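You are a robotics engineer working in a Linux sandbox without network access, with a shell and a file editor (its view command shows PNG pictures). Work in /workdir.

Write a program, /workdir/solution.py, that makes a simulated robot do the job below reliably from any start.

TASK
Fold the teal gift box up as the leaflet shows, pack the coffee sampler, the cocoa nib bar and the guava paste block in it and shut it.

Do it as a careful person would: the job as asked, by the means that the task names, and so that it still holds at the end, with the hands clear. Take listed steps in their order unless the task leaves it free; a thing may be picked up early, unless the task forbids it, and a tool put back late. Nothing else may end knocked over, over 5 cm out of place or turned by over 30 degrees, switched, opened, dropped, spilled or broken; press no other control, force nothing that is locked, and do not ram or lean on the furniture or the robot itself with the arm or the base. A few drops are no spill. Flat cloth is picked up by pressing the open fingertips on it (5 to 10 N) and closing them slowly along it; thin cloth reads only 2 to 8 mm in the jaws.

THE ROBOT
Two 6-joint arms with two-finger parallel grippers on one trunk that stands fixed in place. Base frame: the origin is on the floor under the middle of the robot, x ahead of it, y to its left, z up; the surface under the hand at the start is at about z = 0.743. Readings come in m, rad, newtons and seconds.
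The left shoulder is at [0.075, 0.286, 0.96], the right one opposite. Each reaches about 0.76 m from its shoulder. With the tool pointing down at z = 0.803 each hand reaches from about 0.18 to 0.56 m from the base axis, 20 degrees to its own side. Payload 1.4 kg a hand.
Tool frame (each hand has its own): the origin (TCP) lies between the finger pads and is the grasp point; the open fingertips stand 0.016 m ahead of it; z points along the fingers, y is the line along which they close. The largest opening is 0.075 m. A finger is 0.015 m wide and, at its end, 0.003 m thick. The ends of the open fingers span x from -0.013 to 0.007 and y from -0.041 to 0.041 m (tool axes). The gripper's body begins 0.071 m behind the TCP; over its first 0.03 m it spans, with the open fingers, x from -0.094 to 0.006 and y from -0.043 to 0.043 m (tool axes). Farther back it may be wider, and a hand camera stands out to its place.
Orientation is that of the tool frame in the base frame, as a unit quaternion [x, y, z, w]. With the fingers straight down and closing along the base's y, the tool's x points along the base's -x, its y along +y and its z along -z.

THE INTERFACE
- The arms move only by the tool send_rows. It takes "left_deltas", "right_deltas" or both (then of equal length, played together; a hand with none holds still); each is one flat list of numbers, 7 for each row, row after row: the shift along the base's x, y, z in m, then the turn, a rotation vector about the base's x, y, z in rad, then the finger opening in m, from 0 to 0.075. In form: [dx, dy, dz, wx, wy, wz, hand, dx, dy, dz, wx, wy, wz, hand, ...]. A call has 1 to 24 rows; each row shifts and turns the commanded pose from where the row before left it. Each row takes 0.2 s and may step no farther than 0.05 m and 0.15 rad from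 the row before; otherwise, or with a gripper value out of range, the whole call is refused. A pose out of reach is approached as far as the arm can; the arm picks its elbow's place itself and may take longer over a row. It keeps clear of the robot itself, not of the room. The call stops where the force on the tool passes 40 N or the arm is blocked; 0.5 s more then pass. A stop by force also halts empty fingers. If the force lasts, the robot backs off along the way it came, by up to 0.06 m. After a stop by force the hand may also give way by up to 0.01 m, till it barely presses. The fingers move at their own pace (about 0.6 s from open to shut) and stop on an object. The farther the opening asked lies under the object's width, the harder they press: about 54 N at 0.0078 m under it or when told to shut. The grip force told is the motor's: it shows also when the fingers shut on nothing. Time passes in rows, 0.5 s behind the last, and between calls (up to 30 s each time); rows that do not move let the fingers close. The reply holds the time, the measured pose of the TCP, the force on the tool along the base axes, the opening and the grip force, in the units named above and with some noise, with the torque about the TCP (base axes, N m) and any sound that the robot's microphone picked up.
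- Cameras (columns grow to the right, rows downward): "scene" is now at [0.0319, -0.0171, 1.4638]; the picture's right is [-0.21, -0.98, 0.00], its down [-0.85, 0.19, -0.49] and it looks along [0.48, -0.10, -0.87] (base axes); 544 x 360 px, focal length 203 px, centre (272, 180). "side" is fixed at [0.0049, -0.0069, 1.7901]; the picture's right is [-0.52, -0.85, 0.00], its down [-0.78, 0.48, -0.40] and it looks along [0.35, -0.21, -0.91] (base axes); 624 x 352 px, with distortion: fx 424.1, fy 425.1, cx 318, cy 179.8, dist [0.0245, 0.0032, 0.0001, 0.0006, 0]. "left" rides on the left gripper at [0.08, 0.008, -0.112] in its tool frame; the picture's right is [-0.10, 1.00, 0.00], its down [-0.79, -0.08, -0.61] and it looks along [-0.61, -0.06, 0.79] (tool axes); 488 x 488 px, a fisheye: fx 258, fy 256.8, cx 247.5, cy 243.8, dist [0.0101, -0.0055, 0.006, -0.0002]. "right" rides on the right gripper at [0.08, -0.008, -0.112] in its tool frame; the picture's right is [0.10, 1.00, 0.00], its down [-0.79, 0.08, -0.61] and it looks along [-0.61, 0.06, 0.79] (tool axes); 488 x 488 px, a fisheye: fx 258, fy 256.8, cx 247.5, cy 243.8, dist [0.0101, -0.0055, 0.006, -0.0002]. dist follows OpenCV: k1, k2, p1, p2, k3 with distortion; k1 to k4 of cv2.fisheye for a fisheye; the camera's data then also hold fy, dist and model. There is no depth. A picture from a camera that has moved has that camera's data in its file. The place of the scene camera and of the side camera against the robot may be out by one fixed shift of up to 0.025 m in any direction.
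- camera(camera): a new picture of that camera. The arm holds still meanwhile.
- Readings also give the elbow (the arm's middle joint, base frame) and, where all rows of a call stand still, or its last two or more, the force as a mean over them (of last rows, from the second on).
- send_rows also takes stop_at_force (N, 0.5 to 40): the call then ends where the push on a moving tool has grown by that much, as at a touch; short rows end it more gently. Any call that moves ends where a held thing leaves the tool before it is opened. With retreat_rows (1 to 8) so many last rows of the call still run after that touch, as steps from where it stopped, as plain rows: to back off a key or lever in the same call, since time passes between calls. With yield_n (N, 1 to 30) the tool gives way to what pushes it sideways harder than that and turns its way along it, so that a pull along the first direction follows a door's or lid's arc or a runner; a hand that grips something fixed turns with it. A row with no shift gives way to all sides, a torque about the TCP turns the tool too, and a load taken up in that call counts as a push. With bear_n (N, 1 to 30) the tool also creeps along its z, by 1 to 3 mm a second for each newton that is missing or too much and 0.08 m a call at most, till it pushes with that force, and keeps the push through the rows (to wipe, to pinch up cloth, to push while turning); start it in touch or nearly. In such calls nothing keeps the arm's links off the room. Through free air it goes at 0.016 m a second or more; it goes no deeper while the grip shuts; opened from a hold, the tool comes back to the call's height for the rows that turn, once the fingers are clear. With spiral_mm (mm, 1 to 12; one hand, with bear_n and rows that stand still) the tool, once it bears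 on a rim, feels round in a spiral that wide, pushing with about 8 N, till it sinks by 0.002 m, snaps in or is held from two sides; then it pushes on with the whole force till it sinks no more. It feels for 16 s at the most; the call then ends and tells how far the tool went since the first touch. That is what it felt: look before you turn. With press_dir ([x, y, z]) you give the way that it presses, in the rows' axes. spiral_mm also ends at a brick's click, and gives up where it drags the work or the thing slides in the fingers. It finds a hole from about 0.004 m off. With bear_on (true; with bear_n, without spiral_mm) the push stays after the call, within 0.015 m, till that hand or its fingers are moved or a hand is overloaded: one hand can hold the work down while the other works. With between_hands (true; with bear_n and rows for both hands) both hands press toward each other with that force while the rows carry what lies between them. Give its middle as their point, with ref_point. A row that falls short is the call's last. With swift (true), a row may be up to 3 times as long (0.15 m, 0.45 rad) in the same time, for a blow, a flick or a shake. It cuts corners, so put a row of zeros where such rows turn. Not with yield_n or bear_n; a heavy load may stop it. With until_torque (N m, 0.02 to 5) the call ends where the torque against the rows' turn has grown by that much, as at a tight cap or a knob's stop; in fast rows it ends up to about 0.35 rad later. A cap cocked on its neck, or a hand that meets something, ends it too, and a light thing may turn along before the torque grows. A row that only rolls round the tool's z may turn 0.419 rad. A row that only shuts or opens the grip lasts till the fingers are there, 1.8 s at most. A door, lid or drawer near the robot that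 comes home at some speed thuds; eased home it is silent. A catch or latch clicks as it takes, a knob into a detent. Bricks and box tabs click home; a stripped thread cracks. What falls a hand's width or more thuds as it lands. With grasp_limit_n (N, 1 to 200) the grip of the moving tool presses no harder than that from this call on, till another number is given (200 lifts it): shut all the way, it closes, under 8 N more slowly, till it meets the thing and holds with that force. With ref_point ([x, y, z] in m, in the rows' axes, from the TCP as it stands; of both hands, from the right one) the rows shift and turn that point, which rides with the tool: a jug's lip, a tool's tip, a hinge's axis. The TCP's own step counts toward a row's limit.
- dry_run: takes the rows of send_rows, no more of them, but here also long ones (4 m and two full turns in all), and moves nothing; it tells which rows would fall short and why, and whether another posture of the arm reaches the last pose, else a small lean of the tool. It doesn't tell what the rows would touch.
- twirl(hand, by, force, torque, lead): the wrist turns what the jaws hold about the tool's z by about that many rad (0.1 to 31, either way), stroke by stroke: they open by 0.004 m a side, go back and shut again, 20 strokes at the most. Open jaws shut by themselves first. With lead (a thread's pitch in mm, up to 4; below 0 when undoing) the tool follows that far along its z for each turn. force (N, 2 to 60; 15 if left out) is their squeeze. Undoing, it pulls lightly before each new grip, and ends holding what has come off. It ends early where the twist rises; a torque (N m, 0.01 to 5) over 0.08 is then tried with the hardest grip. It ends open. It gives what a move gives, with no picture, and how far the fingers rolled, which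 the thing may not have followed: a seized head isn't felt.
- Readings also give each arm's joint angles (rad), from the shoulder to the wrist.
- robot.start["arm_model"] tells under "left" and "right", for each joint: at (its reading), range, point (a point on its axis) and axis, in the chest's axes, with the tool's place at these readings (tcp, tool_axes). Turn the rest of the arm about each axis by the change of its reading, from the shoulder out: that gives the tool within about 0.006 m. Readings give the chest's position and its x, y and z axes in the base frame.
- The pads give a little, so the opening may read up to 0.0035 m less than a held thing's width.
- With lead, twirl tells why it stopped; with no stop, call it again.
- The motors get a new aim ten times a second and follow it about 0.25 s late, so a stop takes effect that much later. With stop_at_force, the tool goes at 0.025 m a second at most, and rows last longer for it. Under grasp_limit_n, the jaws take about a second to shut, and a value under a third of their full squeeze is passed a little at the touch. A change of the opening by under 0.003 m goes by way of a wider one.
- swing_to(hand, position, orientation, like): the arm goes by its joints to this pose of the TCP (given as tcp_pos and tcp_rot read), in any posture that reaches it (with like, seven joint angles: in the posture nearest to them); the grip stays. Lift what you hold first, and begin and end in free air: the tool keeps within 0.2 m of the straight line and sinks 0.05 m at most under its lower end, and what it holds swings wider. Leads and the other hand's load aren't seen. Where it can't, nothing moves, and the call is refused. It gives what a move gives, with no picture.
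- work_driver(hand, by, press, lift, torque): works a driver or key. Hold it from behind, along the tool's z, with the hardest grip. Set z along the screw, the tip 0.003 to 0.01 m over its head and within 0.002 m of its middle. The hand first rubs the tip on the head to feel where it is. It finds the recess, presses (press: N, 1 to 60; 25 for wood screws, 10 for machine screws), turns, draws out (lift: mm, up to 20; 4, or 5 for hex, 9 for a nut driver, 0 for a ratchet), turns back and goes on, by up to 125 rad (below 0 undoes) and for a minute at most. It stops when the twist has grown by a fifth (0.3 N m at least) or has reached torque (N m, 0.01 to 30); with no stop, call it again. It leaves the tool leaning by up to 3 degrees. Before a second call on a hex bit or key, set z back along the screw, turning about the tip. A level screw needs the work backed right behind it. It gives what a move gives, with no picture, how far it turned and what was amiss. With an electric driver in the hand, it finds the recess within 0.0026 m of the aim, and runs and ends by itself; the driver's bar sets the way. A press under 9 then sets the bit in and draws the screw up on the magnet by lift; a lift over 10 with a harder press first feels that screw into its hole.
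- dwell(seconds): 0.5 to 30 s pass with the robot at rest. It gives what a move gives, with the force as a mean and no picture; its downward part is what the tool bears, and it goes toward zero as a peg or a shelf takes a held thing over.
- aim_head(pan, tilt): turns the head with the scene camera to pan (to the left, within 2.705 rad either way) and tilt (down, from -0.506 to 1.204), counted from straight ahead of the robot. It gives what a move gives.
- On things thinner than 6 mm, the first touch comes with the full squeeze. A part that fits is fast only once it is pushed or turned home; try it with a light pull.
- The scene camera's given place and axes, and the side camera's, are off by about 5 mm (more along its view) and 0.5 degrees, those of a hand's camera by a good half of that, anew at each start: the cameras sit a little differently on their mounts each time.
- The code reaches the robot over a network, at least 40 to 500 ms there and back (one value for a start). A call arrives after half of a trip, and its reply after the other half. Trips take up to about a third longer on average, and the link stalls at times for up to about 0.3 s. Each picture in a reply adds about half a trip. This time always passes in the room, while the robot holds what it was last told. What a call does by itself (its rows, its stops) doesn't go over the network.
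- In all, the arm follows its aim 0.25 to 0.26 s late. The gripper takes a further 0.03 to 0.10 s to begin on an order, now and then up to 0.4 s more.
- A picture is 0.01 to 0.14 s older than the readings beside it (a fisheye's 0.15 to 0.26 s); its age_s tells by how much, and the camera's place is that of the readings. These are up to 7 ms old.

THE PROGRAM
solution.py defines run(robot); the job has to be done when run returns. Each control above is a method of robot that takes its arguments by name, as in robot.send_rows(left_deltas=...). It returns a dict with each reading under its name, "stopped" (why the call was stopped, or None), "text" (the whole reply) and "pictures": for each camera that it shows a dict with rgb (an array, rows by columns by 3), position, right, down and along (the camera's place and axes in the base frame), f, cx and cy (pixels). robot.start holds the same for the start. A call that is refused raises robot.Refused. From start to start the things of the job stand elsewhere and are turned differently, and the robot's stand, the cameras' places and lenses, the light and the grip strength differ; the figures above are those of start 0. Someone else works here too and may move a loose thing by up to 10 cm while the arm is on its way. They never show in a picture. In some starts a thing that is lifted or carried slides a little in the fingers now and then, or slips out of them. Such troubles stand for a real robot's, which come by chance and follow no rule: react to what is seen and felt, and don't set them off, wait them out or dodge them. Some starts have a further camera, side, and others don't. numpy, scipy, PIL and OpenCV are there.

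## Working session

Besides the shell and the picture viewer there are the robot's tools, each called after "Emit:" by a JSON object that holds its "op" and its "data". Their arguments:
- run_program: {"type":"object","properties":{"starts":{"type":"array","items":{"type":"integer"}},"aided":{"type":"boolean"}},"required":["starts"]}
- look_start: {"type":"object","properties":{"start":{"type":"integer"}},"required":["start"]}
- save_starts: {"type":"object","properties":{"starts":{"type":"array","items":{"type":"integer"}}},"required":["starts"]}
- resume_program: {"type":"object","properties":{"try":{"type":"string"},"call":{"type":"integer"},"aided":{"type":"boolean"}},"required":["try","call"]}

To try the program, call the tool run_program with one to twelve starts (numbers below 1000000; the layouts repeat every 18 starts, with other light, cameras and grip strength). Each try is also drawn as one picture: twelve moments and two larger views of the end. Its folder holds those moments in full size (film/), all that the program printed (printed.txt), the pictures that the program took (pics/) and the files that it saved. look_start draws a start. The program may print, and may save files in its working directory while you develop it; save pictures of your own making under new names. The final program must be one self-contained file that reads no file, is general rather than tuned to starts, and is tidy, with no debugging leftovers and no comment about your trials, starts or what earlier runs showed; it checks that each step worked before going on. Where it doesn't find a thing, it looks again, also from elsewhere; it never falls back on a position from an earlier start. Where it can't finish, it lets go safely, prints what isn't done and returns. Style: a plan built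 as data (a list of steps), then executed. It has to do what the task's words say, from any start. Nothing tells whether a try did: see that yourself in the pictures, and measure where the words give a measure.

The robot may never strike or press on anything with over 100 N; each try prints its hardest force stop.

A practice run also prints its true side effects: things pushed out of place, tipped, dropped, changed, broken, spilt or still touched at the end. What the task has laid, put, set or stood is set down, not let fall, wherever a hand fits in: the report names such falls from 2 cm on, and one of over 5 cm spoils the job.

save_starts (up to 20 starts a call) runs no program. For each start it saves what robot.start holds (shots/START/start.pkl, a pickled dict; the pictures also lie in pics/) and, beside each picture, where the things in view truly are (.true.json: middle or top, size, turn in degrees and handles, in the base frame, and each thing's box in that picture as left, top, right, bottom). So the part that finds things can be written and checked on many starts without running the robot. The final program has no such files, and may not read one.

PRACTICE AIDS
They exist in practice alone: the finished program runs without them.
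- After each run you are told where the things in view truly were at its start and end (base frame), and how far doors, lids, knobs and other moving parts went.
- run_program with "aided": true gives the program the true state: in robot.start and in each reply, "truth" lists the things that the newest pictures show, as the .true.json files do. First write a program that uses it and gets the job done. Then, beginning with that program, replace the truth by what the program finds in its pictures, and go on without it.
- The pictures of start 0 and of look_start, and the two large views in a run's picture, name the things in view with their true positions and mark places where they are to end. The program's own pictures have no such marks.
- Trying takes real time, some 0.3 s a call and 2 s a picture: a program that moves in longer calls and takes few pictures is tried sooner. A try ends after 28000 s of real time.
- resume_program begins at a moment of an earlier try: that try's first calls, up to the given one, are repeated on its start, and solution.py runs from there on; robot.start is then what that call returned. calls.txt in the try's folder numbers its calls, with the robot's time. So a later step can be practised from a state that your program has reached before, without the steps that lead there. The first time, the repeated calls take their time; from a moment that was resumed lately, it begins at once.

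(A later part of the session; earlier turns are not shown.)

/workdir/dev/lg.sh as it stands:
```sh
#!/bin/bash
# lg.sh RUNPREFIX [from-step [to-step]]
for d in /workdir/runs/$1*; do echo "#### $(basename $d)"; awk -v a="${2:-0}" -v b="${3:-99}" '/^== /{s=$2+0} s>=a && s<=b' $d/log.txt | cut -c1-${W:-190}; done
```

```bash
cd /workdir; cat src/b_see.py src/bb_things.py
```

```text
# ---------------------------------------------------------------- cameras

class View:
    """A picture with the place and axes of its camera; pose gives these for a state of the estimate."""

    def __init__(self, data, pose, state):
        self.lens = {key: data.get(key) for key in ('f', 'fy', 'cx', 'cy', 'dist', 'model')}
        self.pose = pose
        self.at, self.axes = pose(state)
        self.rgb = cv2.GaussianBlur(np.asarray(data['rgb'], np.float32), (0, 0), 0.7)
        red, green, blue = self.rgb.transpose(2, 0, 1)
        self.teal = (np.minimum(green, blue) - red) / (red + green + blue + 30)
        self.votes = np.clip(self.teal / 0.03 - 1.5, 0, 1) - np.clip(-self.teal / 0.03 - 1, 0, 1)

    def project(self, points, change=np.zeros(6)):
        q = (points - self.at - change[:3]) @ turn(change[3:]) @ self.axes
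        lens = self.lens
        if lens['model'] == 'fisheye':
            r = np.hypot(q[..., 0], q[..., 1]) + 1e-9
            angle = np.arctan2(r, q[..., 2])
            bounded = np.minimum(angle, 1.6) ** 2
            xy = q[..., :2] * (angle * np.polyval([*lens['dist'][::-1], 1], bounded) / r)[..., None]
        else:
            xy = q[..., :2] / np.maximum(q[..., 2:], 1)
        return xy * [lens['f'], lens['fy'] or lens['f']] + [lens['cx'], lens['cy']]

    def sample(self, image, pixels):
        """An image of this view's size at an array of rows of pixels; 0 beyond its border."""
        return cv2.remap(image, np.float32(pixels), None, cv2.INTER_LINEAR)


# ---------------------------------------------------------------- the blank

# The box's frame: the origin is on the table under the middle of the base, X runs to the right,
# Y towards the lid and Z up.

def oblong(x0, x1, y0, y1):
    return [(x0, y0), (x1, y0), (x1, y1), (x0, y1)]


def make_panels():
    """Each panel's parent, a point and the axis of its crease, and its outline in the flat blank."""
    tuck = [(81, 247), (81, 286), (78.5, 295), (72, 301.5), (63, 304)]
    ear = [(96, 64), (147, 64), (150, 67), (150, 107.5), (126, 122), (96, 124)]
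    wing = [(88, 128.5), (99, 131.5), (110, 137.5), (120, 147), (128, 157), (141, 179), (141, 219), (88, 238)]
    panels = {'base': (None, None, None, oblong(-97, 97, -60.5, 60.5)),
              'front': ('base', (0, -61.5), (-1, 0, 0), oblong(-94, 94, -125.3, -62.5)),
              'back': ('base', (0, 61.5), (1, 0, 0), oblong(-94, 94, 62.5, 125.6)),
              'lid': ('back', (0, 126.6), (1, 0, 0), oblong(-86.3, 86.3, 127.6, 245.1)),
              'tuck': ('lid', (0, 246.1), (1, 0, 0), tuck + [(-x, y) for x, y in tuck[::-1]])}
    for hand, s in SIDE.items():
        for name, parent, crease, outline in (
                ('front ear', 'front', 95, [(x, -y) for x, y in ear[::-1]]), ('back ear', 'back', 95, ear),
                ('wing', 'lid', 87.2, wing), ('outer', 'base', 98.1, oblong(99, 162.2, -62.5, 62.5)),
                ('top', f'{hand} outer', 163.2, oblong(164, 169.2, -58.7, 58.7)),
                ('inner', f'{hand} top', 170, [(171, -58.7), (230, -56), (230, 56), (171, 58.7)])):
            panels[f'{hand} {name}'] = (parent, (s * crease, 0), (0, -s, 0), [(s * x, y) for x, y in outline[::s]])
    return panels


PANELS = make_panels()
FOLDS = list(PANELS)[1:]
FOLD_RANGE = np.array([{'front': (-2, 110), 'back': (-2, 110), 'lid': (-20, 91), 'outer': (-2, 95)}.get(
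    name.split()[-1], (-20, 120)) for name in FOLDS]).T


def folded(folds):
    """For each panel, the turn and the shift that take its flat points (Z = 0 in the card's middle) to the box's frame."""
    frames = {'base': (np.eye(3), np.array([0, 0, 1.5]))}
    for name in FOLDS:
        parent, crease, axis, _ = PANELS[name]
        (R, t), bend = frames[parent], turn(np.radians(folds[name]) * np.array(axis))
        frames[name] = (R @ bend, t + R @ (np.eye(3) - bend) @ [*crease, 0])
    return frames


def frame(place):
    """Origin and axes of a frame on the table, given as x, y and turn."""
    return np.array([place[0], place[1], TABLE]), rot_z(place[2])


def sides_of(polygon):
    """An anticlockwise polygon's corners, the ways to the next ones and the outward normals."""
    corners = np.array(polygon, float)
    ways = np.roll(corners, -1, 0) - corners
    return corners, ways, ways[:, ::-1] * [1, -1] / np.linalg.norm(ways, axis=1)[:, None]


class Card:
    """The box as a body of flat panels. A shape is its place followed by the angles of its creases."""

    def __init__(self, step=6):
        rows, self.bounds = [], np.zeros((len(PANELS), 3, 10))
        for k, (name, (_, _, _, outline)) in enumerate(PANELS.items()):
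            hinges = [(FOLDS.index(n), PANELS[n][1], PANELS[n][2]) for n in FOLDS if name in (n, PANELS[n][0])]
            corners, ways, normals = sides_of(outline)
            self.bounds[k, :, :len(corners)] = np.c_[normals, -(normals * corners).sum(1) - 1].T
            for corner, way, normal in zip(corners, ways, normals):
                count = max(round(np.linalg.norm(way) / step), 1)
                for point in corner + way * (np.arange(count)[:, None] + 0.5) / count:
                    near = [i for i, at, axis in hinges if abs((point - at) @ [-axis[1], axis[0]]) < 1.5]
                    rows.append([k, *point, *normal, (near + [-1])[0]])
        rows = np.array(rows)
        self.panel, self.crease = rows[:, 0].astype(int), rows[:, 5].astype(int)
        self.points, self.normals = rows[:, 1:3], rows[:, 3:5]
        self.firsts = np.flatnonzero(np.diff(self.panel)) + 1

    def posed(self, shape):
        """The panels' axes and origins and the points along their edges, in the base frame."""
        (origin, B), frames = frame(shape[:3]), folded(dict(zip(FOLDS, shape[3:]))).values()
        R, t = B @ np.array([R for R, _ in frames]), origin + np.array([t for _, t in frames]) @ B.T
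        return R, t, t[self.panel] + np.einsum('nij,nj->ni', R[self.panel, :, :2], self.points)

    def seen(self, view, shape, posed):
        """The edge points as a view has them: their places, pixels and outward normals, and which of them show."""
        R, t, points = posed
        own = R[self.panel]
        outward, ray = np.einsum('nij,nj->ni', own[:, :, :2], self.normals), view.at - points
        far = (self.crease < 0) & ((outward * ray).sum(1) > 0)
        points = points + own[:, :, 2] * (np.sign((own[:, :, 2] * ray).sum(1)) * np.where(far, -1.5, 1.5))[:, None]
        pixels, along, out = view.project(np.array([points, points + np.cross(own[:, :, 2], outward), points + outward]))
        normals = (along - pixels)[:, ::-1] * [1, -1] / (np.linalg.norm(along - pixels, axis=1)[:, None] + 1e-9)
        normals *= np.sign(((out - pixels) * normals).sum(1))[:, None]
        local, eye = (points - t[:, None]) @ R, (view.at - t[:, None]) @ R
        share = local[..., 2:] / (local[..., 2:] - eye[..., 2:] + 1e-9)
        through = local + share * (eye - local)
        through[..., 2] = 1
        hidden = ((through @ self.bounds).max(2) <= 0) & (share[..., 0] > 0) & (share[..., 0] < 1)
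        hidden[self.panel, np.arange(len(points))] = False
        return points, pixels, normals, ~hidden.any(0) & ((self.crease < 0) | (shape[3 + self.crease] > 25))

    def agreement(self, views, shape):
        """How well a shape covers the teal of the views and lies along their edges."""
        posed, total = self.posed(shape), 0
        for view in views:
            _, pixels, normals, shows = self.seen(view, shape, posed)
            cover = np.zeros(view.teal.shape, np.uint8)
            for outline in np.split(np.int32(np.clip(pixels, -2000, 2000) * 8), self.firsts):
                cv2.fillPoly(cover, [outline], 1, shift=3)
            across = pixels[shows, None] + normals[shows, None] * np.array([[-2.0], [2.0]])
            if len(across):
                colours, teal = view.sample(view.rgb, across), view.sample(view.teal, across)[:, 0]
                contrast = np.abs(colours[:, 0] - colours[:, 1]).sum(1) / (colours.sum((1, 2)) + 60)
                total += ((np.minimum(contrast / 0.08, 1) - 0.35) * (teal > 0.06)).sum()
            total += cv2.mean(view.votes, cover)[0] * cv2.countNonZero(cover) / 40
        return total


CARD = Card()


def search_blank(view):
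    """The flat blank's rough place, from matching its shape to the table as seen from above."""
    cell, size = 6, 55
    x, y = np.meshgrid(np.arange(-200, 1000, cell), np.arange(-700, 700, cell))
    votes = view.sample(view.votes, view.project(np.stack([x, y, np.full_like(x, TABLE)], -1)))
    best = (-np.inf, None)
    for yaw in range(-180, 180, 3):
        shape = np.zeros((2 * size + 1,) * 2, np.float32)
        for _, _, _, outline in PANELS.values():
            cv2.fillPoly(shape, [np.int32(np.round(outline @ rot_z(yaw)[:2, :2].T / cell + size))], 1)
        shape = 2 * shape - cv2.dilate(shape, np.ones((9, 9)))
        match = cv2.matchTemplate(votes, shape, cv2.TM_CCORR) / np.abs(shape).sum()
        i, j = np.unravel_index(match.argmax(), match.shape)
        if match[i, j] > best[0]:
            best = (match[i, j], np.array([x[i + size, j + size], y[i + size, j + size], yaw], float))
    return best


def find_edges(view, pixels, normals, reach, outline_only):
    """How far along each normal the clearest edge of something teal lies, and where there is one."""
    offsets = np.arange(-reach - 3, reach + 3.01, 0.5)
    across = pixels[:, None] + offsets[:, None] * normals[:, None]
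    colours, teal = view.sample(view.rgb, across), view.sample(view.teal, across)
    inner, outer = colours[:, 4:-8], colours[:, 8:-4]
    contrast = np.abs(inner - outer).sum(2) / (colours.sum(2).mean(1)[:, None] * 2 + 60)
    wood = teal[:, 12:] < -0.04
    valid = (teal[:, :-12] > 0.07) & (colours[:, 12:].sum(2) > 0) & (wood | (not outline_only))
    k = (contrast * valid * np.exp(-(offsets[6:-6] / reach) ** 2)).argmax(1).clip(1, contrast.shape[1] - 2)
    rows = np.arange(len(k))
    before, peak, after = (contrast[rows, k + d] for d in (-1, 0, 1))
    found = valid[rows, k] & (peak > 0.025) & (peak >= np.maximum(before, after) * 0.97)
    shift = np.clip(0.25 * (after - before) / np.maximum(2 * peak - before - after, 1e-6), -0.5, 0.5)
    return offsets[6 + k] + shift, found * np.where(wood[rows, k], 1, 0.3)


class Sight:
    """Keeps the box's shape and the errors of the arms and cameras, as one Kalman filter."""

    PART = {'box': slice(0, 19), 'scene': slice(19, 25), 'left': slice(25, 47), 'right': slice(47, 69)}
    JITTER = [1.0] * 3 + [0.004] * 3

    def __init__(self, arms):
        self.arms = arms
        self.state = np.r_[np.zeros(25), ARM_USUAL, ARM_USUAL]
        self.spread = np.diag(np.r_[np.ones(19), [13] * 3, [0.008] * 3, ARM_SPREAD, ARM_SPREAD]) ** 2
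        self.shape, self.place = self.state[:19], self.state[:3]
        arms.errors = {h: self.state[self.PART[h]] for h in HANDS}

    @property
    def folds(self):
        return dict(zip(FOLDS, self.shape[3:]))

    def expect(self, folds):
        self.shape[3:] = [folds.get(name, angle) for name, angle in self.folds.items()]

    def take(self, camera):
        data, part = self.arms.robot.camera(camera=camera)['pictures'][camera], self.PART[camera]
        at, axes = np.array(data['position']) * 1e3, np.array([data['right'], data['down'], data['along']], float).T
        if camera == 'scene':
            def pose(state):
                return at + state[part][:3], turn(state[part][3:]) @ axes
        else:
            p, R = self.arms.reading(camera)
            q = inverse(camera, p, R)[0]
            torques = weight_torques(camera, q)

            def pose(state):
                e = state[part]
                p_true, R_true = true_pose(camera, q, e, torques)
                return p_true + R_true @ (R.T @ (at - p) + e[EYE_SHIFT]), R_true @ turn(e[EYE_TILT]) @ R.T @ axes
        return View(data, pose, self.state)

    def doubt(self, mm, deg, folds):
        """Forgets how well the box's shape was known."""
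        self.spread[:19] = self.spread[:, :19] = 0
        self.spread[:19, :19] = np.diag([mm, mm, deg, *[folds.get(name, 0.2) for name in FOLDS]]) ** 2

    def search(self, views, starts):
        """Climbs from each of some shapes to the one that agrees best with the views."""
        spread = np.sqrt(np.diag(self.spread)[:19])
        grain = np.array([1, 1, 0.5] + [1 if name in ('back', 'lid') else 2 for name in FOLDS])
        results = []
        for start in starts:
            def merit(shape):
                return CARD.agreement(views, shape) - 4 * np.log1p(((shape - start) / spread) ** 2).sum()

            shape, best = start, merit(start)
            for size, count in ((20, 0), (8, 2), (4, 1), (3, 8), (2, 1), (1, 1)):
                for i in np.flatnonzero((spread >= size * grain / 2)[:19 if count else 3]):
                    span = count if i > 2 and spread[i] > 10 else 1
                    for _ in range(6):
                        trials = [shape + np.eye(19)[i] * size * grain[i] * k for k in range(-span, span + 1) if k]
                        trials = [np.r_[t[:3], np.clip(t[3:], *FOLD_RANGE)] for t in trials]
                        score, trial = max(((merit(t), t) for t in trials), key=lambda r: r[0])
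                        if score <= best:
                            break
                        best, shape, span = score, trial, 1
            results.append((best, shape))
        return max(results, key=lambda r: r[0])[1]

    def fit(self, views, shape, reaches, learn=False):
        """Lays the edges of a shape on those in the views. False if too few of them fit."""
        n = len(self.state)
        usual = np.r_[self.state, np.zeros(6 * len(views))]
        prior = np.diag(np.r_[np.ones(n), np.tile(self.JITTER, len(views))] ** -2.0)
        prior[:n, :n] = np.linalg.inv(self.spread)
        state = np.r_[shape, usual[19:]]
        steering = []
        for v, view in enumerate(views):
            at, axes = view.pose(self.state)
            nudged = [view.pose(self.state + d) for d in np.eye(n) * 1e-4]
            H = np.array([np.r_[p - at, turn_of(R @ axes.T)] for p, R in nudged]).T / 1e-4
            steering.append(np.c_[H, np.eye(6, 6 * len(views), 6 * v)])
        for reach in reaches:
            posed = CARD.posed(state[:19])
            moves = np.stack([CARD.posed(state[:19] + d)[2] - posed[2] for d in np.eye(19) * 0.01], 2) / 0.01
            rows = []
            for v, view in enumerate(views):
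                (at, axes), jitter = view.pose(state[:n]), state[n + 6 * v:][:6]
                view.at, view.axes = at + jitter[:3], turn(jitter[3:]) @ axes
                points, pixels, normals, shows = CARD.seen(view, state[:19], posed)
                miss, weight = find_edges(view, pixels, normals, reach, reach > 6)
                slope = np.stack([((view.project(points, d) - pixels) * normals).sum(1) for d in np.eye(6) * 1e-4], 1) / 1e-4
                J = slope @ steering[v]
                J[:, :19] = -np.einsum('ni,nij->nj', slope[:, :3], moves)
                rows.append(np.c_[J, miss, weight * np.where(CARD.crease < 0, 1, 0.4)][shows & (weight > 0)])
            rows = np.vstack(rows)
            J, miss, trust, step = rows[:, :-2], rows[:, -2], rows[:, -1], np.zeros(len(state))
            for _ in range(6):
                weight = 0.5 * trust / (1 + ((miss - J @ step) / max(reach / 4, 0.8)) ** 2) ** 2
                information = J.T @ (J * weight[:, None]) + prior
                step = np.linalg.solve(information, J.T @ (weight * miss) - prior @ (state - usual))
            state = state + step
        good = trust @ (np.abs(miss - J @ step) < 1)
        self.note = (round(good), round(good / (trust.sum() + 1e-9), 2), round(CARD.agreement(views, state[:19])))  #D
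        if good < 25 or good < 0.55 * trust.sum():
            return False
        keep = n if learn else 19
        self.state[:keep] = state[:keep]
        if learn:
            self.spread = np.linalg.inv(information)[:n, :n]
        return True


# ---------------------------------------------------------------- the goods and the table

def oval(x, y, across, along, first=0, last=360):
    angles = np.linspace(first, last, 16)
    return np.c_[x + across * cos(angles), y + along * sin(angles)]


def bowl(y):
    return [(oval(0, y, 14, 13, 180), (160, 95, 70)), (oval(0, y, 12, 9, 0, 180), (80, 60, 58))]


# A good's width, length and height, its colour, and the patches of the print on its top.
Good = namedtuple('Good', 'size colour print')
GOODS = {
    'coffee sampler': Good((46, 85, 20), (178, 62, 60), [
        (oblong(-23, 23, -31, 29), (238, 230, 220)), (oblong(-18, 18, 12, 24), (175, 165, 160)),
        (oblong(-13, 13, 32, 39), (220, 160, 155)), (oblong(-7, 7, -38, -33), (210, 135, 130)), *bowl(-15)]),
    'cocoa nib bar': Good((40, 88, 16), (215, 190, 75), [
        ([(-20, -44), (20, -44), (20, 10), (-20, -1)], (215, 212, 200)), (oblong(-16, 16, 26, 37), (120, 102, 58)),
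        (oblong(-16, 16, -40, -36), (165, 163, 155)), *bowl(-16)]),
    'guava paste block': Good((42, 70, 17), (215, 138, 160), [
        ([(-21, -35), (21, -35), (21, 9), (-21, 0)], (218, 210, 192)), (oblong(-17, 17, 19, 31), (135, 85, 98)),
        (oblong(-16, 16, -32, -27), (172, 165, 150)), (oval(-4, -15, 8.5, 8.5), (232, 155, 55)),
        (oval(6, -12, 7, 7), (232, 155, 55))])}
SHADED_WOOD = (135, 92, 68)


def shades(rgb):
    """Brightness and two colour differences, which the light only shifts."""
    red, green, blue = np.log(rgb + 12).transpose(2, 0, 1)
    return cv2.GaussianBlur(np.dstack([(red + green + blue) / 3, 1.6 * (red - green), 1.2 * (green - blue)]), (0, 0), 1)


def sketch(good, cell, border):
    """A good's top as it looks from above, with a border of table."""
    half = np.round((np.array(good.size[:2]) + 2 * border) / cell) * cell / 2
    image = np.full((*np.int32(half[::-1] * 8), 3), SHADED_WOOD, np.float32)
    width, length = good.size[0] / 2, good.size[1] / 2
    for outline, colour in [(oblong(-width, width, -length, length), good.colour), *good.print]:
        cv2.fillPoly(image, [np.int32((outline + half) * 4)], colour)
    return shades(cv2.resize(image, tuple(np.int32(np.round(2 * half / cell))), interpolation=cv2.INTER_AREA))


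def match_good(view, good, middle, axes, reach, turns, cell, border):
    """The best match of a good's top in a plane: its score, middle and turn."""
    template = sketch(good, cell, border)
    n = int(reach / cell)
    u, v = np.meshgrid(*[(np.arange(-n, n + size) - (size - 1) / 2) * cell for size in template.shape[1::-1]])
    best = (-1, middle, 0)
    for angle in turns:
        A = axes @ rot_z(angle)
        patch = view.sample(view.rgb, view.project(middle + np.dstack([u, v]) @ A[:, :2].T))
        match = cv2.matchTemplate(shades(patch), template, cv2.TM_CCOEFF_NORMED)
        i, j = np.unravel_index(match.argmax(), match.shape)
        if match[i, j] > best[0]:
            best = (match[i, j], middle + A[:, :2] @ [j - n, i - n] * cell, angle)
    return best


def find_good(view, name, middle, reach, axes=np.eye(3), turns=range(0, 360, 12), border=3):
    """As match_good, first coarsely and then finely; the score is 0 where another good fits better."""
    _, middle, angle = match_good(view, GOODS[name], middle, axes, reach, turns, 4, border)
    score, middle, angle = match_good(view, GOODS[name], middle, axes, 6, angle + np.arange(-9, 10, 1.5), 2, border)
    rival = max(match_good(view, GOODS[other], middle, axes, 10, [angle], 2, border)[0] for other in GOODS if other != name)
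    return score * (score > rival), middle, angle


def table_map(view, x, y):
    """Where the table shows bare wood and where paper, on a grid of places."""
    rgb = view.sample(view.rgb, view.project(np.stack([x, y, np.full_like(x, TABLE)], -1))) + 5
    warmth, light = np.log(rgb[..., 0] / rgb[..., 2]), rgb.sum(2)
    warm = warmth > 0.3
    usual, level = np.median(warmth[warm]), np.median(light[warm])
    wood = (np.abs(warmth - usual) < 0.25) & (light > 0.4 * level) & (light < 1.7 * level)
    return wood, (warmth < usual - 0.3) & (rgb[..., 0] > 0.75 * rgb[..., 1]) & (light > 0.9 * level)


def find_leaflet(view):
    """How far ahead the leaflet stands."""
    x, y = np.meshgrid(np.arange(300.0, 1000, 4), np.arange(-300.0, 300, 4))
    paper = cv2.morphologyEx(np.uint8(table_map(view, x, y)[1]), cv2.MORPH_CLOSE, np.ones((5, 5)))
    paper = cv2.morphologyEx(paper, cv2.MORPH_OPEN, np.ones((27, 3)), borderValue=0)
    return x[(paper > 0) & (np.abs(y) < 110)].min(initial=x.max())
```

```bash
cd /workdir/dev; W=170 ./lg.sh 060_start13 5 14
```

```text
#### 060_start13
== 5a measure the blank call 216 t=339
  cal left True (182, 0.89, 1363)
  cal right True (196, 0.95, 1464)
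  cal left True (126, 0.9, 1628)
  cal right True (119, 0.9, 1674)
  cal left True (149, 0.93, 1848)
  cal right True (145, 0.9, 1874)
  cal left True (161, 0.94, 2045)
  cal right True (169, 0.96, 2067)
gauge [-0.2  2.9 -0.5] errors [array([ 0.6, -0.2, -0. , -3. ,  2.5,  1.8]), array([-0.1,  0.1,  0.1,  1.1, -0.3,  0.7])]
== 6a start the left side flap call 228 t=353
  235 land l[163  -1   2] g74 F[ 2 -3 18] box[335 -10 -92] 
  236 shut 70 l[164  -1   1] g71 F[ 0 -4 21] box[335  -9 -92] 
  237 risen 42 l[168  -3   5] g59 F[-8 -8 13] box[336 -12 -92] LI=38 LT=8
 look (731, 0.94, 2688) [335. -11. -92.] err[-0.5  1.2  0.4] LI=11(15)
== 7a start the right side flap call 245 t=384
  250 land r[163   2  -2] g75 F[-1 -2 15] box[336 -15 -92] LI=15 LT=-1
  251 shut 70 r[163   1  -2] g70 F[ 0  0 16] box[336 -16 -92] 
  252 risen 42 r[167   0   4] g57 F[ 7 -5 11] box[337 -12 -92] RI=38 RT=7
 look (745, 0.94, 2703) [336.  -9. -93.] err[-0.5 -0.6 -0.1] RI=12(14)
== 8a start the back wall call 260 t=414
  265 land r[116  55   0] g74 F[ 3 -3 16] box[337 -11 -92] RI=14 RT=-1
  266 shut 69 r[115  61  -1] g64 F[ 0  2 17] box[338 -12 -92] 
  267 risen 56 r[113  56   1] g54 F[-1  3  8] box[336 -11 -92] 
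 look (735, 0.94, 2696) [335.  -9. -93.] err[ 0.  -0.5 -0.2] 
== 8b start the back wall call 275 t=453
  280 land r[115  56  -1] g75 F[ 3 -5 16] box[335 -11 -92] 
  281 shut 69 r[115  60  -1] g64 F[ 1  0 16] box[336 -11 -92] back=3
  282 risen 56 r[112  56   2] g53 F[ 0  2 11] box[331 -11 -93] 
 look (737, 0.95, 2744) [330.  -8. -93.] err[-0.4  0.   0.3] 
== 8c start the back wall call 290 t=492
  296 land r[115  56   0] g75 F[ 4 -7 16] box[331 -11 -93] 
  297 shut 69 r[114  62  -1] g63 F[-1  4 16] box[333 -11 -92] back=5
  298 risen 56 r[112  58   1] g57 F[-1  6  7] box[328 -11 -92] back=58 RBE=14
 look (744, 0.95, 2877) [324.  -8. -93.] err[-0.2 -0.2 -0. ] back=27(27)
== 8d start the back wall call 306 t=531
  312 land r[117  55   2] g75 F[ 1 -2  9] box[325 -11 -92] tilt9 z0.754 back=19 RBE=3
  313 shut 62 r[116  64   0] g56 F[1 1 9] box[323 -11 -91] tilt2 z0.746 
  314 risen 50 r[113  57   1] g55 F[ 1  4 12] box[318 -12 -91] back=70
 look (718, 0.95, 2884) [319.  -9. -92.] err[-0.1 -0.7 -0.1] 
== 9a start the front wall call 322 t=573
-- bring [370.   0. -90.]
 look (708, 0.94, 2846) [363.  -3. -90.] err[-0.7  0.6  0.3] 
  342 land l[ 60 -55   2] g75 F[ 0  2 15] box[364  -7 -90] back=30
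  343 shut 71 l[ 61 -55   2] g70 F[-1 -1 21] box[363  -7 -90] 
  344 risen 34 l[ 59 -57   4] g56 F[ 0 -1  8] box[365  -7 -90] front=9
 look (723, 0.95, 2876) [365.  -3. -90.] err[0.5 0.9 0.4] front=10(9)
== 9b start the front wall call 352 t=637
  358 land l[ 60 -56   2] g75 F[-1 -1 12] box[365  -7 -90] 
  359 shut 70 l[ 61 -56   2] g68 F[-1 -3 15] box[365  -7 -90] 
  360 risen 34 l[ 59 -59   4] g61 F[-1 -7 10] box[366  -8 -90] front=46
 look (715, 0.93, 2822) [366.  -4. -90.] err[-0.7  1.3  0.4] front=27(24)
== 9c start the front wall call 368 t=676
  374 land l[ 58 -55   2] g75 F[0 0 9] box[367  -8 -90] front=24
  375 shut 64 l[ 59 -59   2] g57 F[-2 -4 15] box[366  -8 -90] 
  376 risen 34 l[ 58 -59   4] g53 F[-1 -5 11] box[366  -8 -90] front=66
 look (702, 0.92, 2850) [368.  -4. -90.] err[0.3 1.3 0.4] front=39(38)
== 9d start the front wall call 385 t=718
  392 land l[ 60 -57   3] g75 F[1 1 7] box[368  -8 -90] front=38
  393 shut 56 l[ 61 -58   2] g54 F[-2 -3 10] box[367  -8 -90] 
  394 risen 34 l[ 60 -59   3] g41 F[ -5 -12  10] box[367  -8 -89] front=83
 look (704, 0.94, 2791) [368.  -4. -90.] err[ 0.   1.  -0.1] front=55(56)
== 10a fold the front wall up call 403 t=759
  408 grip l[ 47 -55  47] g3 F[-1 -6  5] box[376 -18 -90] 
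  413 over l[ 48 -28  30] g3 F[ -3 -10  16] box[325 -13 -90] tilt1 z0.746 back=20 front=143 LFE=-9 LW=-3 RFE=-9
 look (448, 0.9, 2210) [311. -10. -90.] err[-5.6  0.3  0.2] front=103(85) back=9(24) lid=-11 LFE=1(-10) LO=4(1) RFE=-1(-13) RW=-2 RO=3(0)
== 11a fold the back wall up call 421 t=803
-- bring [332.   0. -90.]
 look (605, 0.94, 2602) [337.   3. -91.] err[-1.2  0.6 -0. ] front=106(85) back=26 lid=-2 LFE=1(-10) LO=-1(0) RFE=0(-12) RO=-1(-0)
  439 land r[118  54   2] g75 F[ 0 -2 10] box[338   0 -90] tilt9 z0.754 
  440 shut 63 r[117  61   0] g61 F[0 2 7] box[338   0 -89] 
  441 risen 52 r[114  57   2] g54 F[0 4 9] box[332  -1 -89] back=72 LW=-0 RFE=-12
  443 take 70 l[133  70  37] g2 F[-5  1  0] box[332  -2 -90] LW=-3
  449 both r[138  58  41] g31 F[1 1 1] box[328 -11 -89] tilt6 z0.749 LW=6 RO=-3 RW=-4
  451 over r[143  22  28] g3 F[ 4  1 11] box[396 -12 -91] tilt4 z0.749 LW=2 RBE=-2 RO=0 RW=-0
 look (398, 0.83, 2003) [397.  -5. -91.] err[-3.9 -0.   0.5] front=89 back=81 LFE=-6(-10) RFE=-8(-12)
== 12a fold the right ears in call 459 t=892
-- bring [415.   0. -90.]
 look (444, 0.88, 2029) [404.  -5. -91.] err[-0.9 -0.   0.1] LFE=-10(-10) RFE=-12(-12)
  478 back top r[60 44 33] g0 F[ 4 -4  2] box[410 -12 -91] front=85 RBE=141
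  482 front top r[ 94 -58  26] g0 F[16 -7 14] box[421  -5 -85] front=94 RBE=84 RFE=32
 look (479, 0.92, 2031) [421.  -1. -86.] err[-0.7  0.7 -0.1] front=91(88) back=72(71) RFE=17(15) RBE=87(84)
== 12b fold the right ears in call 490 t=985
  495 front top r[ 94 -51  28] g0 F[15 -8 12] box[437  -4 -80] tilt2 z0.748 front=103 RO=-7 RT=5
 look (535, 0.95, 1984) [437.   1. -80.] err[-1.3  1.3 -0.3] 
== 12c fold the right ears in call 503 t=1030
-- bring [415.   0. -90.]
 look (501, 0.9, 2099) [424.  -6. -85.] err[-1.2 -0.6  0. ] front=84(81) RFE=17(12)
  521 front top r[ 98 -49  27] g0 F[15 -5 10] box[441  -4 -79] front=93 RFE=43 RO=-0 RT=2
 look (539, 0.94, 1994) [439.  -1. -79.] err[-1.3  0.5  0.5] front=88(88) RFE=25(23)
EXC Trouble('it did not work in 3 tries') ['perform:1552']
end t= 1097.7
```

```bash
cd /workdir/dev; W=190 ./lg.sh 060_start16 6 14; ls ../runs | tail -30
```

```text
#### 060_start16
== 6a start the left side flap call 62 t=97
  66 land l[164   0   1] g75 F[ 2 -3 15] box[333  -6 -88] 
  67 shut 70 l[165   0   1] g70 F[-1 -3 18] box[332  -4 -88] 
  68 risen 42 l[168  -1   3] g55 F[-2  1  7] box[333  -7 -88] LI=8
 look (739, 0.94, 2659) [331.  -4. -88.] err[0.6 0.6 0.1] LI=7(8)
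== 6b start the left side flap call 76 t=125
  81 land l[163   3   1] g75 F[ 1 -2 13] box[333  -8 -88] 
  82 shut 70 l[164   3   1] g69 F[-1 -2 18] box[333  -6 -88] 
  83 risen 42 l[169   2   6] g56 F[-7 -4 10] box[334  -9 -88] LI=50 LT=5
 look (724, 0.95, 2636) [331.  -6. -88.] err[-0.3 -0.   0.2] LI=25(24)
== 7a start the right side flap call 91 t=154
  95 land r[164  -1  -1] g75 F[-2  0 16] box[334  -9 -88] LI=24 LT=-0
  96 shut 70 r[167  -1  -1] g68 F[ 1 -2 16] box[333 -11 -88] 
  97 risen 42 r[166  -1   2] g56 F[ 4 -3  9] box[334  -8 -88] RI=12
 look (730, 0.96, 2640) [332.  -6. -88.] err[ 0.3 -1.6 -0.1] RI=9(10)
== 7b start the right side flap call 105 t=183
  110 land r[163   2   0] g74 F[-3 -1 11] box[334  -7 -88] 
  111 shut 69 r[165   1   0] g65 F[ 1 -3 14] box[334  -9 -88] 
  112 risen 42 r[167   1   6] g55 F[ 6 -4 10] box[334  -8 -88] RI=51 RT=5
 look (717, 0.95, 2600) [332.  -5. -88.] err[ 0.2 -0.4 -0.1] RI=25(25)
== 8a start the back wall call 120 t=214
  126 land r[116  56   1] g75 F[ 2 -5 16] box[334  -8 -88] RI=25 RT=-0
  127 shut 69 r[115  63   0] g61 F[ 1 -1 16] box[335  -8 -88] 
  128 risen 56 r[112  60   3] g54 F[ 0  5 10] box[334  -8 -88] 
 look (728, 0.95, 2624) [331.  -6. -88.] err[ 0.3 -0.6 -0.3] 
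== 8b start the back wall call 136 t=253
  141 land r[116  56   1] g74 F[ 1 -3 16] box[333  -8 -88] 
  142 shut 69 r[116  59   0] g67 F[ 0 -1 16] box[335  -8 -88] 
  143 risen 56 r[113  57   4] g53 F[-1  3  8] box[335  -8 -87] 
 look (732, 0.95, 2626) [333.  -6. -88.] err[-0.1 -0.9  0.2] 
== 8c start the back wall call 151 t=291
  158 land r[116  57   1] g75 F[ 3 -8 15] box[335  -8 -88] 
  159 shut 69 r[116  65  -1] g60 F[ 0 -1 17] box[336  -9 -87] 
  160 risen 56 r[112  61   3] g57 F[ 0  4 12] box[334  -9 -88] back=53 RBE=16
 look (718, 0.95, 2803) [328.  -7. -88.] err[-0.3 -1.   0. ] back=24(24)
== 8d start the back wall call 168 t=331
  175 land r[118  55   3] g75 F[-1 -1 10] box[333 -10 -87] tilt7 z0.752 back=20 RBE=4
  176 shut 64 r[115  66   0] g55 F[ 2  0 11] box[330 -10 -86] 
  177 risen 54 r[113  58   3] g54 F[ 0  4 11] box[326 -11 -86] back=76
 look (714, 0.95, 2773) [321.  -9. -86.] err[ 0.1 -0.8 -0.8] back=30(30)
== 9a start the front wall call 185 t=373
-- bring [370.   0. -90.]
 look (723, 0.95, 2712) [375.  -1. -88.] err[ 0.2 -0.5 -0.4] 
  204 land l[ 60 -54   1] g75 F[ 2  1 15] box[377  -3 -88] back=33
  205 shut 71 l[ 60 -54   1] g71 F[-2 -3 20] box[377  -3 -88] 
  206 risen 34 l[ 59 -56   3] g58 F[-4 -8 11] box[379  -3 -88] front=8
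 look (723, 0.96, 2683) [376.   0. -88.] err[-0.3  1.4 -0.2] front=8(8)
== 9b start the front wall call 214 t=435
  218 land l[ 62 -56   1] g75 F[-1  0 13] box[379  -4 -88] 
  219 shut 70 l[ 63 -57   1] g67 F[-3 -3 17] box[378  -4 -88] 
  220 risen 34 l[ 62 -59   3] g61 F[-5 -9 10] box[380  -4 -88] front=43
 look (711, 0.95, 2688) [379.  -0. -88.] err[-0.2  0.7 -0.3] front=19(17)
== 9c start the front wall call 228 t=472
  232 land l[ 61 -56   2] g75 F[2 2 8] box[381  -4 -88] front=17
  233 shut 67 l[ 62 -61   1] g59 F[-1 -1 11] box[380  -4 -88] 
  234 risen 34 l[ 62 -60   3] g57 F[-5 -9 10] box[380  -4 -88] front=58
  !236 t=499 stopped in row 7 (left hand): the held thing left the tool; the commanded pose is now the measured one
 look (697, 0.93, 2692) [379.  -0. -88.] err[ 0.3  1.  -0.1] front=34(32)
== 9d start the front wall call 242 t=509
  249 land l[ 57 -55   2] g75 F[-1  1  6] box[381  -4 -88] front=32
  250 shut 60 l[ 58 -59   2] g47 F[ 3  0 10] box[379  -4 -88] front=42
  251 risen 34 l[ 58 -58   3] g45 F[-6 -9 10] box[380  -4 -88] front=80
  !254 t=540 stopped in row 1 (left hand): the held thing left the tool; the commanded pose is now the measured one
 look (683, 0.93, 2672) [383.   0. -87.] err[-0.1  0.5 -0. ] front=54(54)
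== 10a fold the front wall up call 261 t=551
  266 grip l[ 47 -57  47] g2 F[-1 -1  6] box[394 -13 -87] 
  271 over l[ 50 -28  30] g3 F[ -3 -13  18] box[326 -12 -90] tilt2 z0.747 back=20 front=144 LFE=-11 LI=21 LW=-4 RFE=-11
 look (384, 0.86, 2141) [315.  -9. -91.] err[-1.8  1.3 -0.1] front=102(88) back=10(22) lid=-14 LFE=-2(-10) LO=3(1) LI=24(19) RFE=-2(-13) RW=-2(-0) RO=3(0)
== 11a fold the back wall up call 279 t=595
  284 land r[117  55   3] g75 F[ 0 -3 13] box[317 -13 -91] tilt14 z0.759 
  285 shut 68 r[115  65   1] g56 F[-2  5 14] box[316 -13 -90] tilt4 z0.748 
  286 risen 52 r[112  57   3] g56 F[-1  5  9] box[312 -14 -90] back=70 LW=-1 RFE=-13
  288 take 54 l[135  82  41] g4 F[-5  0  3] box[313 -15 -91] back=64 LBE=-4
  294 both r[134  63  44] g33 F[2 0 2] box[314 -27 -90] tilt2 z0.747 LW=5 RW=-7
  296 over r[135  24  29] g33 F[ 6  1 16] box[409 -18 -92] tilt3 z0.748 LW=1 RBE=-4
 look (411, 0.9, 1513) [416. -17. -89.] err[-1.7  0.1 -0.7] back=82 lid=-3 LFE=-0(-10) RFE=-0(-13) RO=-0(0)
== 12a fold the right ears in call 304 t=661
  310 back top r[58 48 35] g0 F[ 5 -5  2] box[428 -27 -90] back=75 front=75 LBE=-0 RBE=146 RW=55
  314 front top r[ 61 -35  12] g0 F[ 4 -7  2] box[428 -27 -90] back=72 front=83 RBE=87 RFE=161 RI=22
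 look (348, 0.87, 1644) [425. -24. -90.] err[-0.8 -0.1 -0.3] front=86(83) back=94(73) LFE=-6(-10) RFE=99(97) RBE=105(87) RW=-3(55)
== 13a fold the left ears in call 322 t=731
  328 back top l[56 48 18] g0 F[-5 -5  2] box[424 -30 -89] front=88 LBE=161 LW=55 RFE=82
  332 front top l[ 58 -34  14] g0 F[-2  0  1] box[425 -31 -90] front=84 LBE=97 LFE=140
 look (382, 0.89, 1714) [423. -29. -90.] err[-1.1 -1.4 -0.5] back=91(71) LFE=83(84) LBE=100(97) LW=-5(55) RFE=98(82) RBE=105(87) RW=-3(55)
== 14a roll the right side wall over the ears call 340 t=801
-- bring [415.   0. -90.]
 look (380, 0.88, 1665) [421.  -7. -90.] err[-1.  -0.7 -0.2] LW=-5(55) RFE=98(82) RBE=105(87) RW=-4(55)
  363 square l[92 21 24] g2 F[1 3 4] box[424 -11 -90] front=89 LBE=90 LFE=90 RFE=90
  363 square r[ 94 -20  23] g2 F[ 0 -3  7] box[424 -11 -90] 
  366 under r[213  -7   6] g0 F[ 3  4 -3] box[423 -11 -90] 
  368 roll4 r[92 -7 81] g44 F[3 1 4] box[420  -6 -92] tilt3 z0.748 LFE=94 RBE=90 RI=11 RO=90 RT=-3 RW=91
  370 roll7 r[102  -6  39] g33 F[ 8 -3 16] box[420  -3 -92] LBE=93 RFE=109 RI=23 RT=8
  373 squeezed [107.  31.  39.] g0.3 gf43.3 F[-0. -4.  7.] t=5.6 i=26.4 heard=0
  374 palm10 [101.  26.  24.] g0.3 gf43.6 F[-4. -6. 22.] t=19.8 i=51.2 heard=0
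  375 palm18 [103.  19.  14.] g0.3 gf43.6 F[ 0. -5. 26.] t=21.8 i=54.1 heard=0
  376 palm20 [102.  18.  12.] g0.3 gf42.6 F[-1. -5. 27.] t=23.0 i=54.1 heard=0
  377 palm22 [102.  17.  11.] g0.3 gf43.4 F[ 1. -3. 30.] t=23.3 i=54.1 heard=0
  378 palm22 [102.  17.  11.] g0.3 gf42.9 F[-1. -4. 29.] t=23.4 i=54.1 heard=0
  !379 t=876 stopped in row 1 (right hand): the force on the tool passed its limit at 40 N (the readings are from after the
PRINT   trouble: stopped in row 1 (right hand): the force on the tool passed its limit at 40 N (the readings are from after the stop); the commanded pose is now the measured one
TROUBLE Trouble('stopped in row 1 (right hand): the force on the tool passed its limit at 40 N (the readings ['side_wall:1297', 'press_home:1281', 'go:717']
  379 exc l[107  27  24] g2 F[-1  2  0] box[430   7 -90] RFE=104 RI=29 RT=11
  380 exc r[117  20   9] g19 F[3 0 4] box[430   7 -90] 
 look (390, 0.85, 1715) [415.  61. -96.] err[-0.1 -5.7 -0.7] front=83(80) back=72 tuck=-3(-0) LBE=93(94) LW=49(54) RBE=105(87) RW=40(65) RO=53(51) RT=11(10) RI=28(29)
== 14b roll the right side wall over the ears call 394 t=897
-- bring [415.   0. -90.]
 look (333, 0.87, 1634) [410.  63. -87.] err[-2.2 -0.9 -1.3] LW=46(54) RW=40(65) RO=51(23) RI=28(35)
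-- bring [415.   0. -90.]
  !410 t=933 stopped in row 9 (left hand): the force on the tool passed its limit at 40 N (the readings are from after the 
PRINT   trouble: stopped in row 9 (left hand): the force on the tool passed its limit at 40 N (the readings are from after the stop); the commanded pose is now the measured one
TROUBLE Trouble('stopped in row 9 (left hand): the force on the tool passed its limit at 40 N (the readings  ['drag:1013', 'both:721']
  410 exc l[100   6   7] g0 F[-1 -2  0] box[423  34 -87] front=77 LFE=83 RBE=86 RFE=96 RI=33 RO=3
  411 exc r[161  -7   9] g0 F[ 1 -4  1] box[423  33 -87] 
 look (528, 0.88, 1696) [416.  22. -87.] err[-0.8  1.   0.2] tuck=2 LFE=88(84) LBE=98(94) LW=54(54) RBE=89(86) RW=62(65) RO=11(11) RI=35(33)
  435 square l[94 20 25] g33 F[0 0 4] box[435  20 -81] tilt3 z0.749 LO=3 LW=74 RFE=86 RO=13
  435 square r[ 96 -26  21] g2 F[ 5 -7  6] box[435  20 -81] tilt3 z0.749 
  !438 t=981 stopped in row 5 (right hand): the force on the tool passed its limit at 40 N (the readings are from after the
PRINT   trouble: stopped in row 5 (right hand): the force on the tool passed its limit at 40 N (the readings are from after the stop); the commanded pose is now the measured one
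TROUBLE Trouble('stopped in row 5 (right hand): the force on the tool passed its limit at 40 N (the readings ['side_wall:1296', 'roll_over:1254', 'go:717']
  438 exc l[98 20 25] g33 F[0 1 1] box[454  11 -72] tilt6 z0.756 back=83 front=73 LBE=90 LW=67
  439 exc r[244  -9   6] g0 F[ 1  0 -1] box[454  11 -72] tilt6 z0.756 
 look (484, 0.89, 1450) [450.  16. -72.] err[-0.8  0.5 -0.2] front=72 back=81 lid=5(1) tuck=-3 LBE=92(89) RFE=89(86) RBE=86 RW=67(65)
== 14c roll the right side wall over the ears call 453 t=1001
-- bring [415.   0. -90.]
 look (537, 0.88, 1657) [429.  -4. -84.] err[-0.3 -0.7 -0.1] back=70 lid=0
  475 square l[94 19 21] g33 F[4 4 4] box[444  -8 -80] tilt2 z0.748 front=82
  475 square r[ 98 -21  22] g2 F[ 1 -1  6] box[444  -8 -80] tilt2 z0.748 
  478 under r[214  -6   6] g0 F[ 4  4 -2] box[453 -12 -75] tilt7 z0.756 back=80 front=79 LO=7 LW=72 RI=28 RT=7
  480 roll4 r[ 90 -11  80] g44 F[ 2 -1  5] box[456   6 -76] tilt2 z0.748 LO=2 LW=76 RFE=96 RI=1 RO=91 RT=4
  482 roll7 r[97 -8 30] g33 F[ 4 -3  9] box[456  16 -76] LW=80 RBE=107 RFE=101 RI=11 RT=11
  485 squeezed [106.  26.  29.] g0.3 gf45.0 F[ 1. -2.  3.] t=8.5 i=12.8 heard=0
  486 palm10 [109.   9.   4.] g0.3 gf44.4 F[-2. -2. 16.] t=12.0 i=21.5 heard=0
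  487 palm18 [108.   6.   1.] g0.3 gf44.6 F[-4. -4. 24.] t=11.9 i=21.5 heard=0
  488 palm20 [110.   3.  -2.] g0.3 gf44.4 F[-3. -4. 25.] t=11.9 i=21.5 heard=0
  489 palm22 [110.   1.  -5.] g0.3 gf44.7 F[-2. -3. 26.] t=11.9 i=21.5 heard=0
  490 palm22 [110.   1.  -5.] g0.3 gf44.9 F[-1. -3. 25.] t=11.9 i=21.6 heard=0
  491 open [122.  11.   9.] g25.4 gf0.0 F[ 2. -2. -0.] t=8.4 i=None heard=0
  493 squeezed [108.  12.  14.] g0.1 gf44.6 F[ 1.  0. -2.] t=6.7 i=11.1 heard=0
  494 palm10 [107.   3.   4.] g0.1 gf44.3 F[-4. -4. 19.] t=10.0 i=20.8 heard=0
  495 palm18 [108.  -1.  -1.] g0.1 gf44.3 F[-6. -2. 26.] t=10.0 i=21.0 heard=0
  496 palm20 [109.  -2.  -3.] g0.1 gf44.9 F[-6. -2. 26.] t=10.0 i=21.2 heard=0
  497 palm22 [109.  -4.  -5.] g0.1 gf44.5 F[-4. -2. 28.] t=10.0 i=21.3 heard=0
  498 palm22 [109.  -4.  -5.] g0.1 gf45.2 F[-5. -2. 28.] t=10.0 i=21.4 heard=0
  499 open [121.   5.   8.] g25.8 gf0.0 F[-3. -6.  9.] t=8.9 i=None heard=0
  501 squeezed [108.  15.  14.] g0.2 gf44.7 F[ 2. -0. -1.] t=6.8 i=12.3 heard=0
  502 palm10 [108.   7.   4.] g0.2 gf44.3 F[-3. -2. 17.] t=10.4 i=21.8 heard=0
  503 palm18 [108.   3.   1.] g0.2 gf44.7 F[-4. -3. 24.] t=10.5 i=22.1 heard=0
  504 palm20 [109.  -0.  -4.] g0.2 gf44.4 F[-3. -2. 25.] t=10.5 i=22.2 heard=0
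  505 palm22 [109.  -2.  -5.] g0.2 gf44.6 F[-4. -3. 27.] t=10.5 i=22.3 heard=0
  506 palm22 [109.  -2.  -5.] g0.2 gf44.4 F[-5. -2. 26.] t=10.5 i=22.3 heard=0
  507 open [120.   8.   8.] g25.4 gf0.1 F[-5. -6.  7.] t=9.2 i=None heard=0
 look (423, 0.87, 1414) [451.  26. -78.] err[-0.1 -0.8 -0.4] front=79(80) back=81(87) RFE=88(96) RW=66(85) RO=50(50) RI=19(16)
EXC Trouble('it did not work in 3 tries') ['perform:1552']
end t= 1119.0
039_start4
040_start4
041_start4
042_start4
043_start4
044_start4
045_start4
046_start4
047_start4
048_start4
049_start4
050_start4
051_start4
052_start4
053_start4
054_start4
055_start4
056_start4
056_start5
056_start6
056_start7
057_start4
058_start4
059_start4
060_start0
060_start11
060_start13
060_start14
060_start16
060_start7
```

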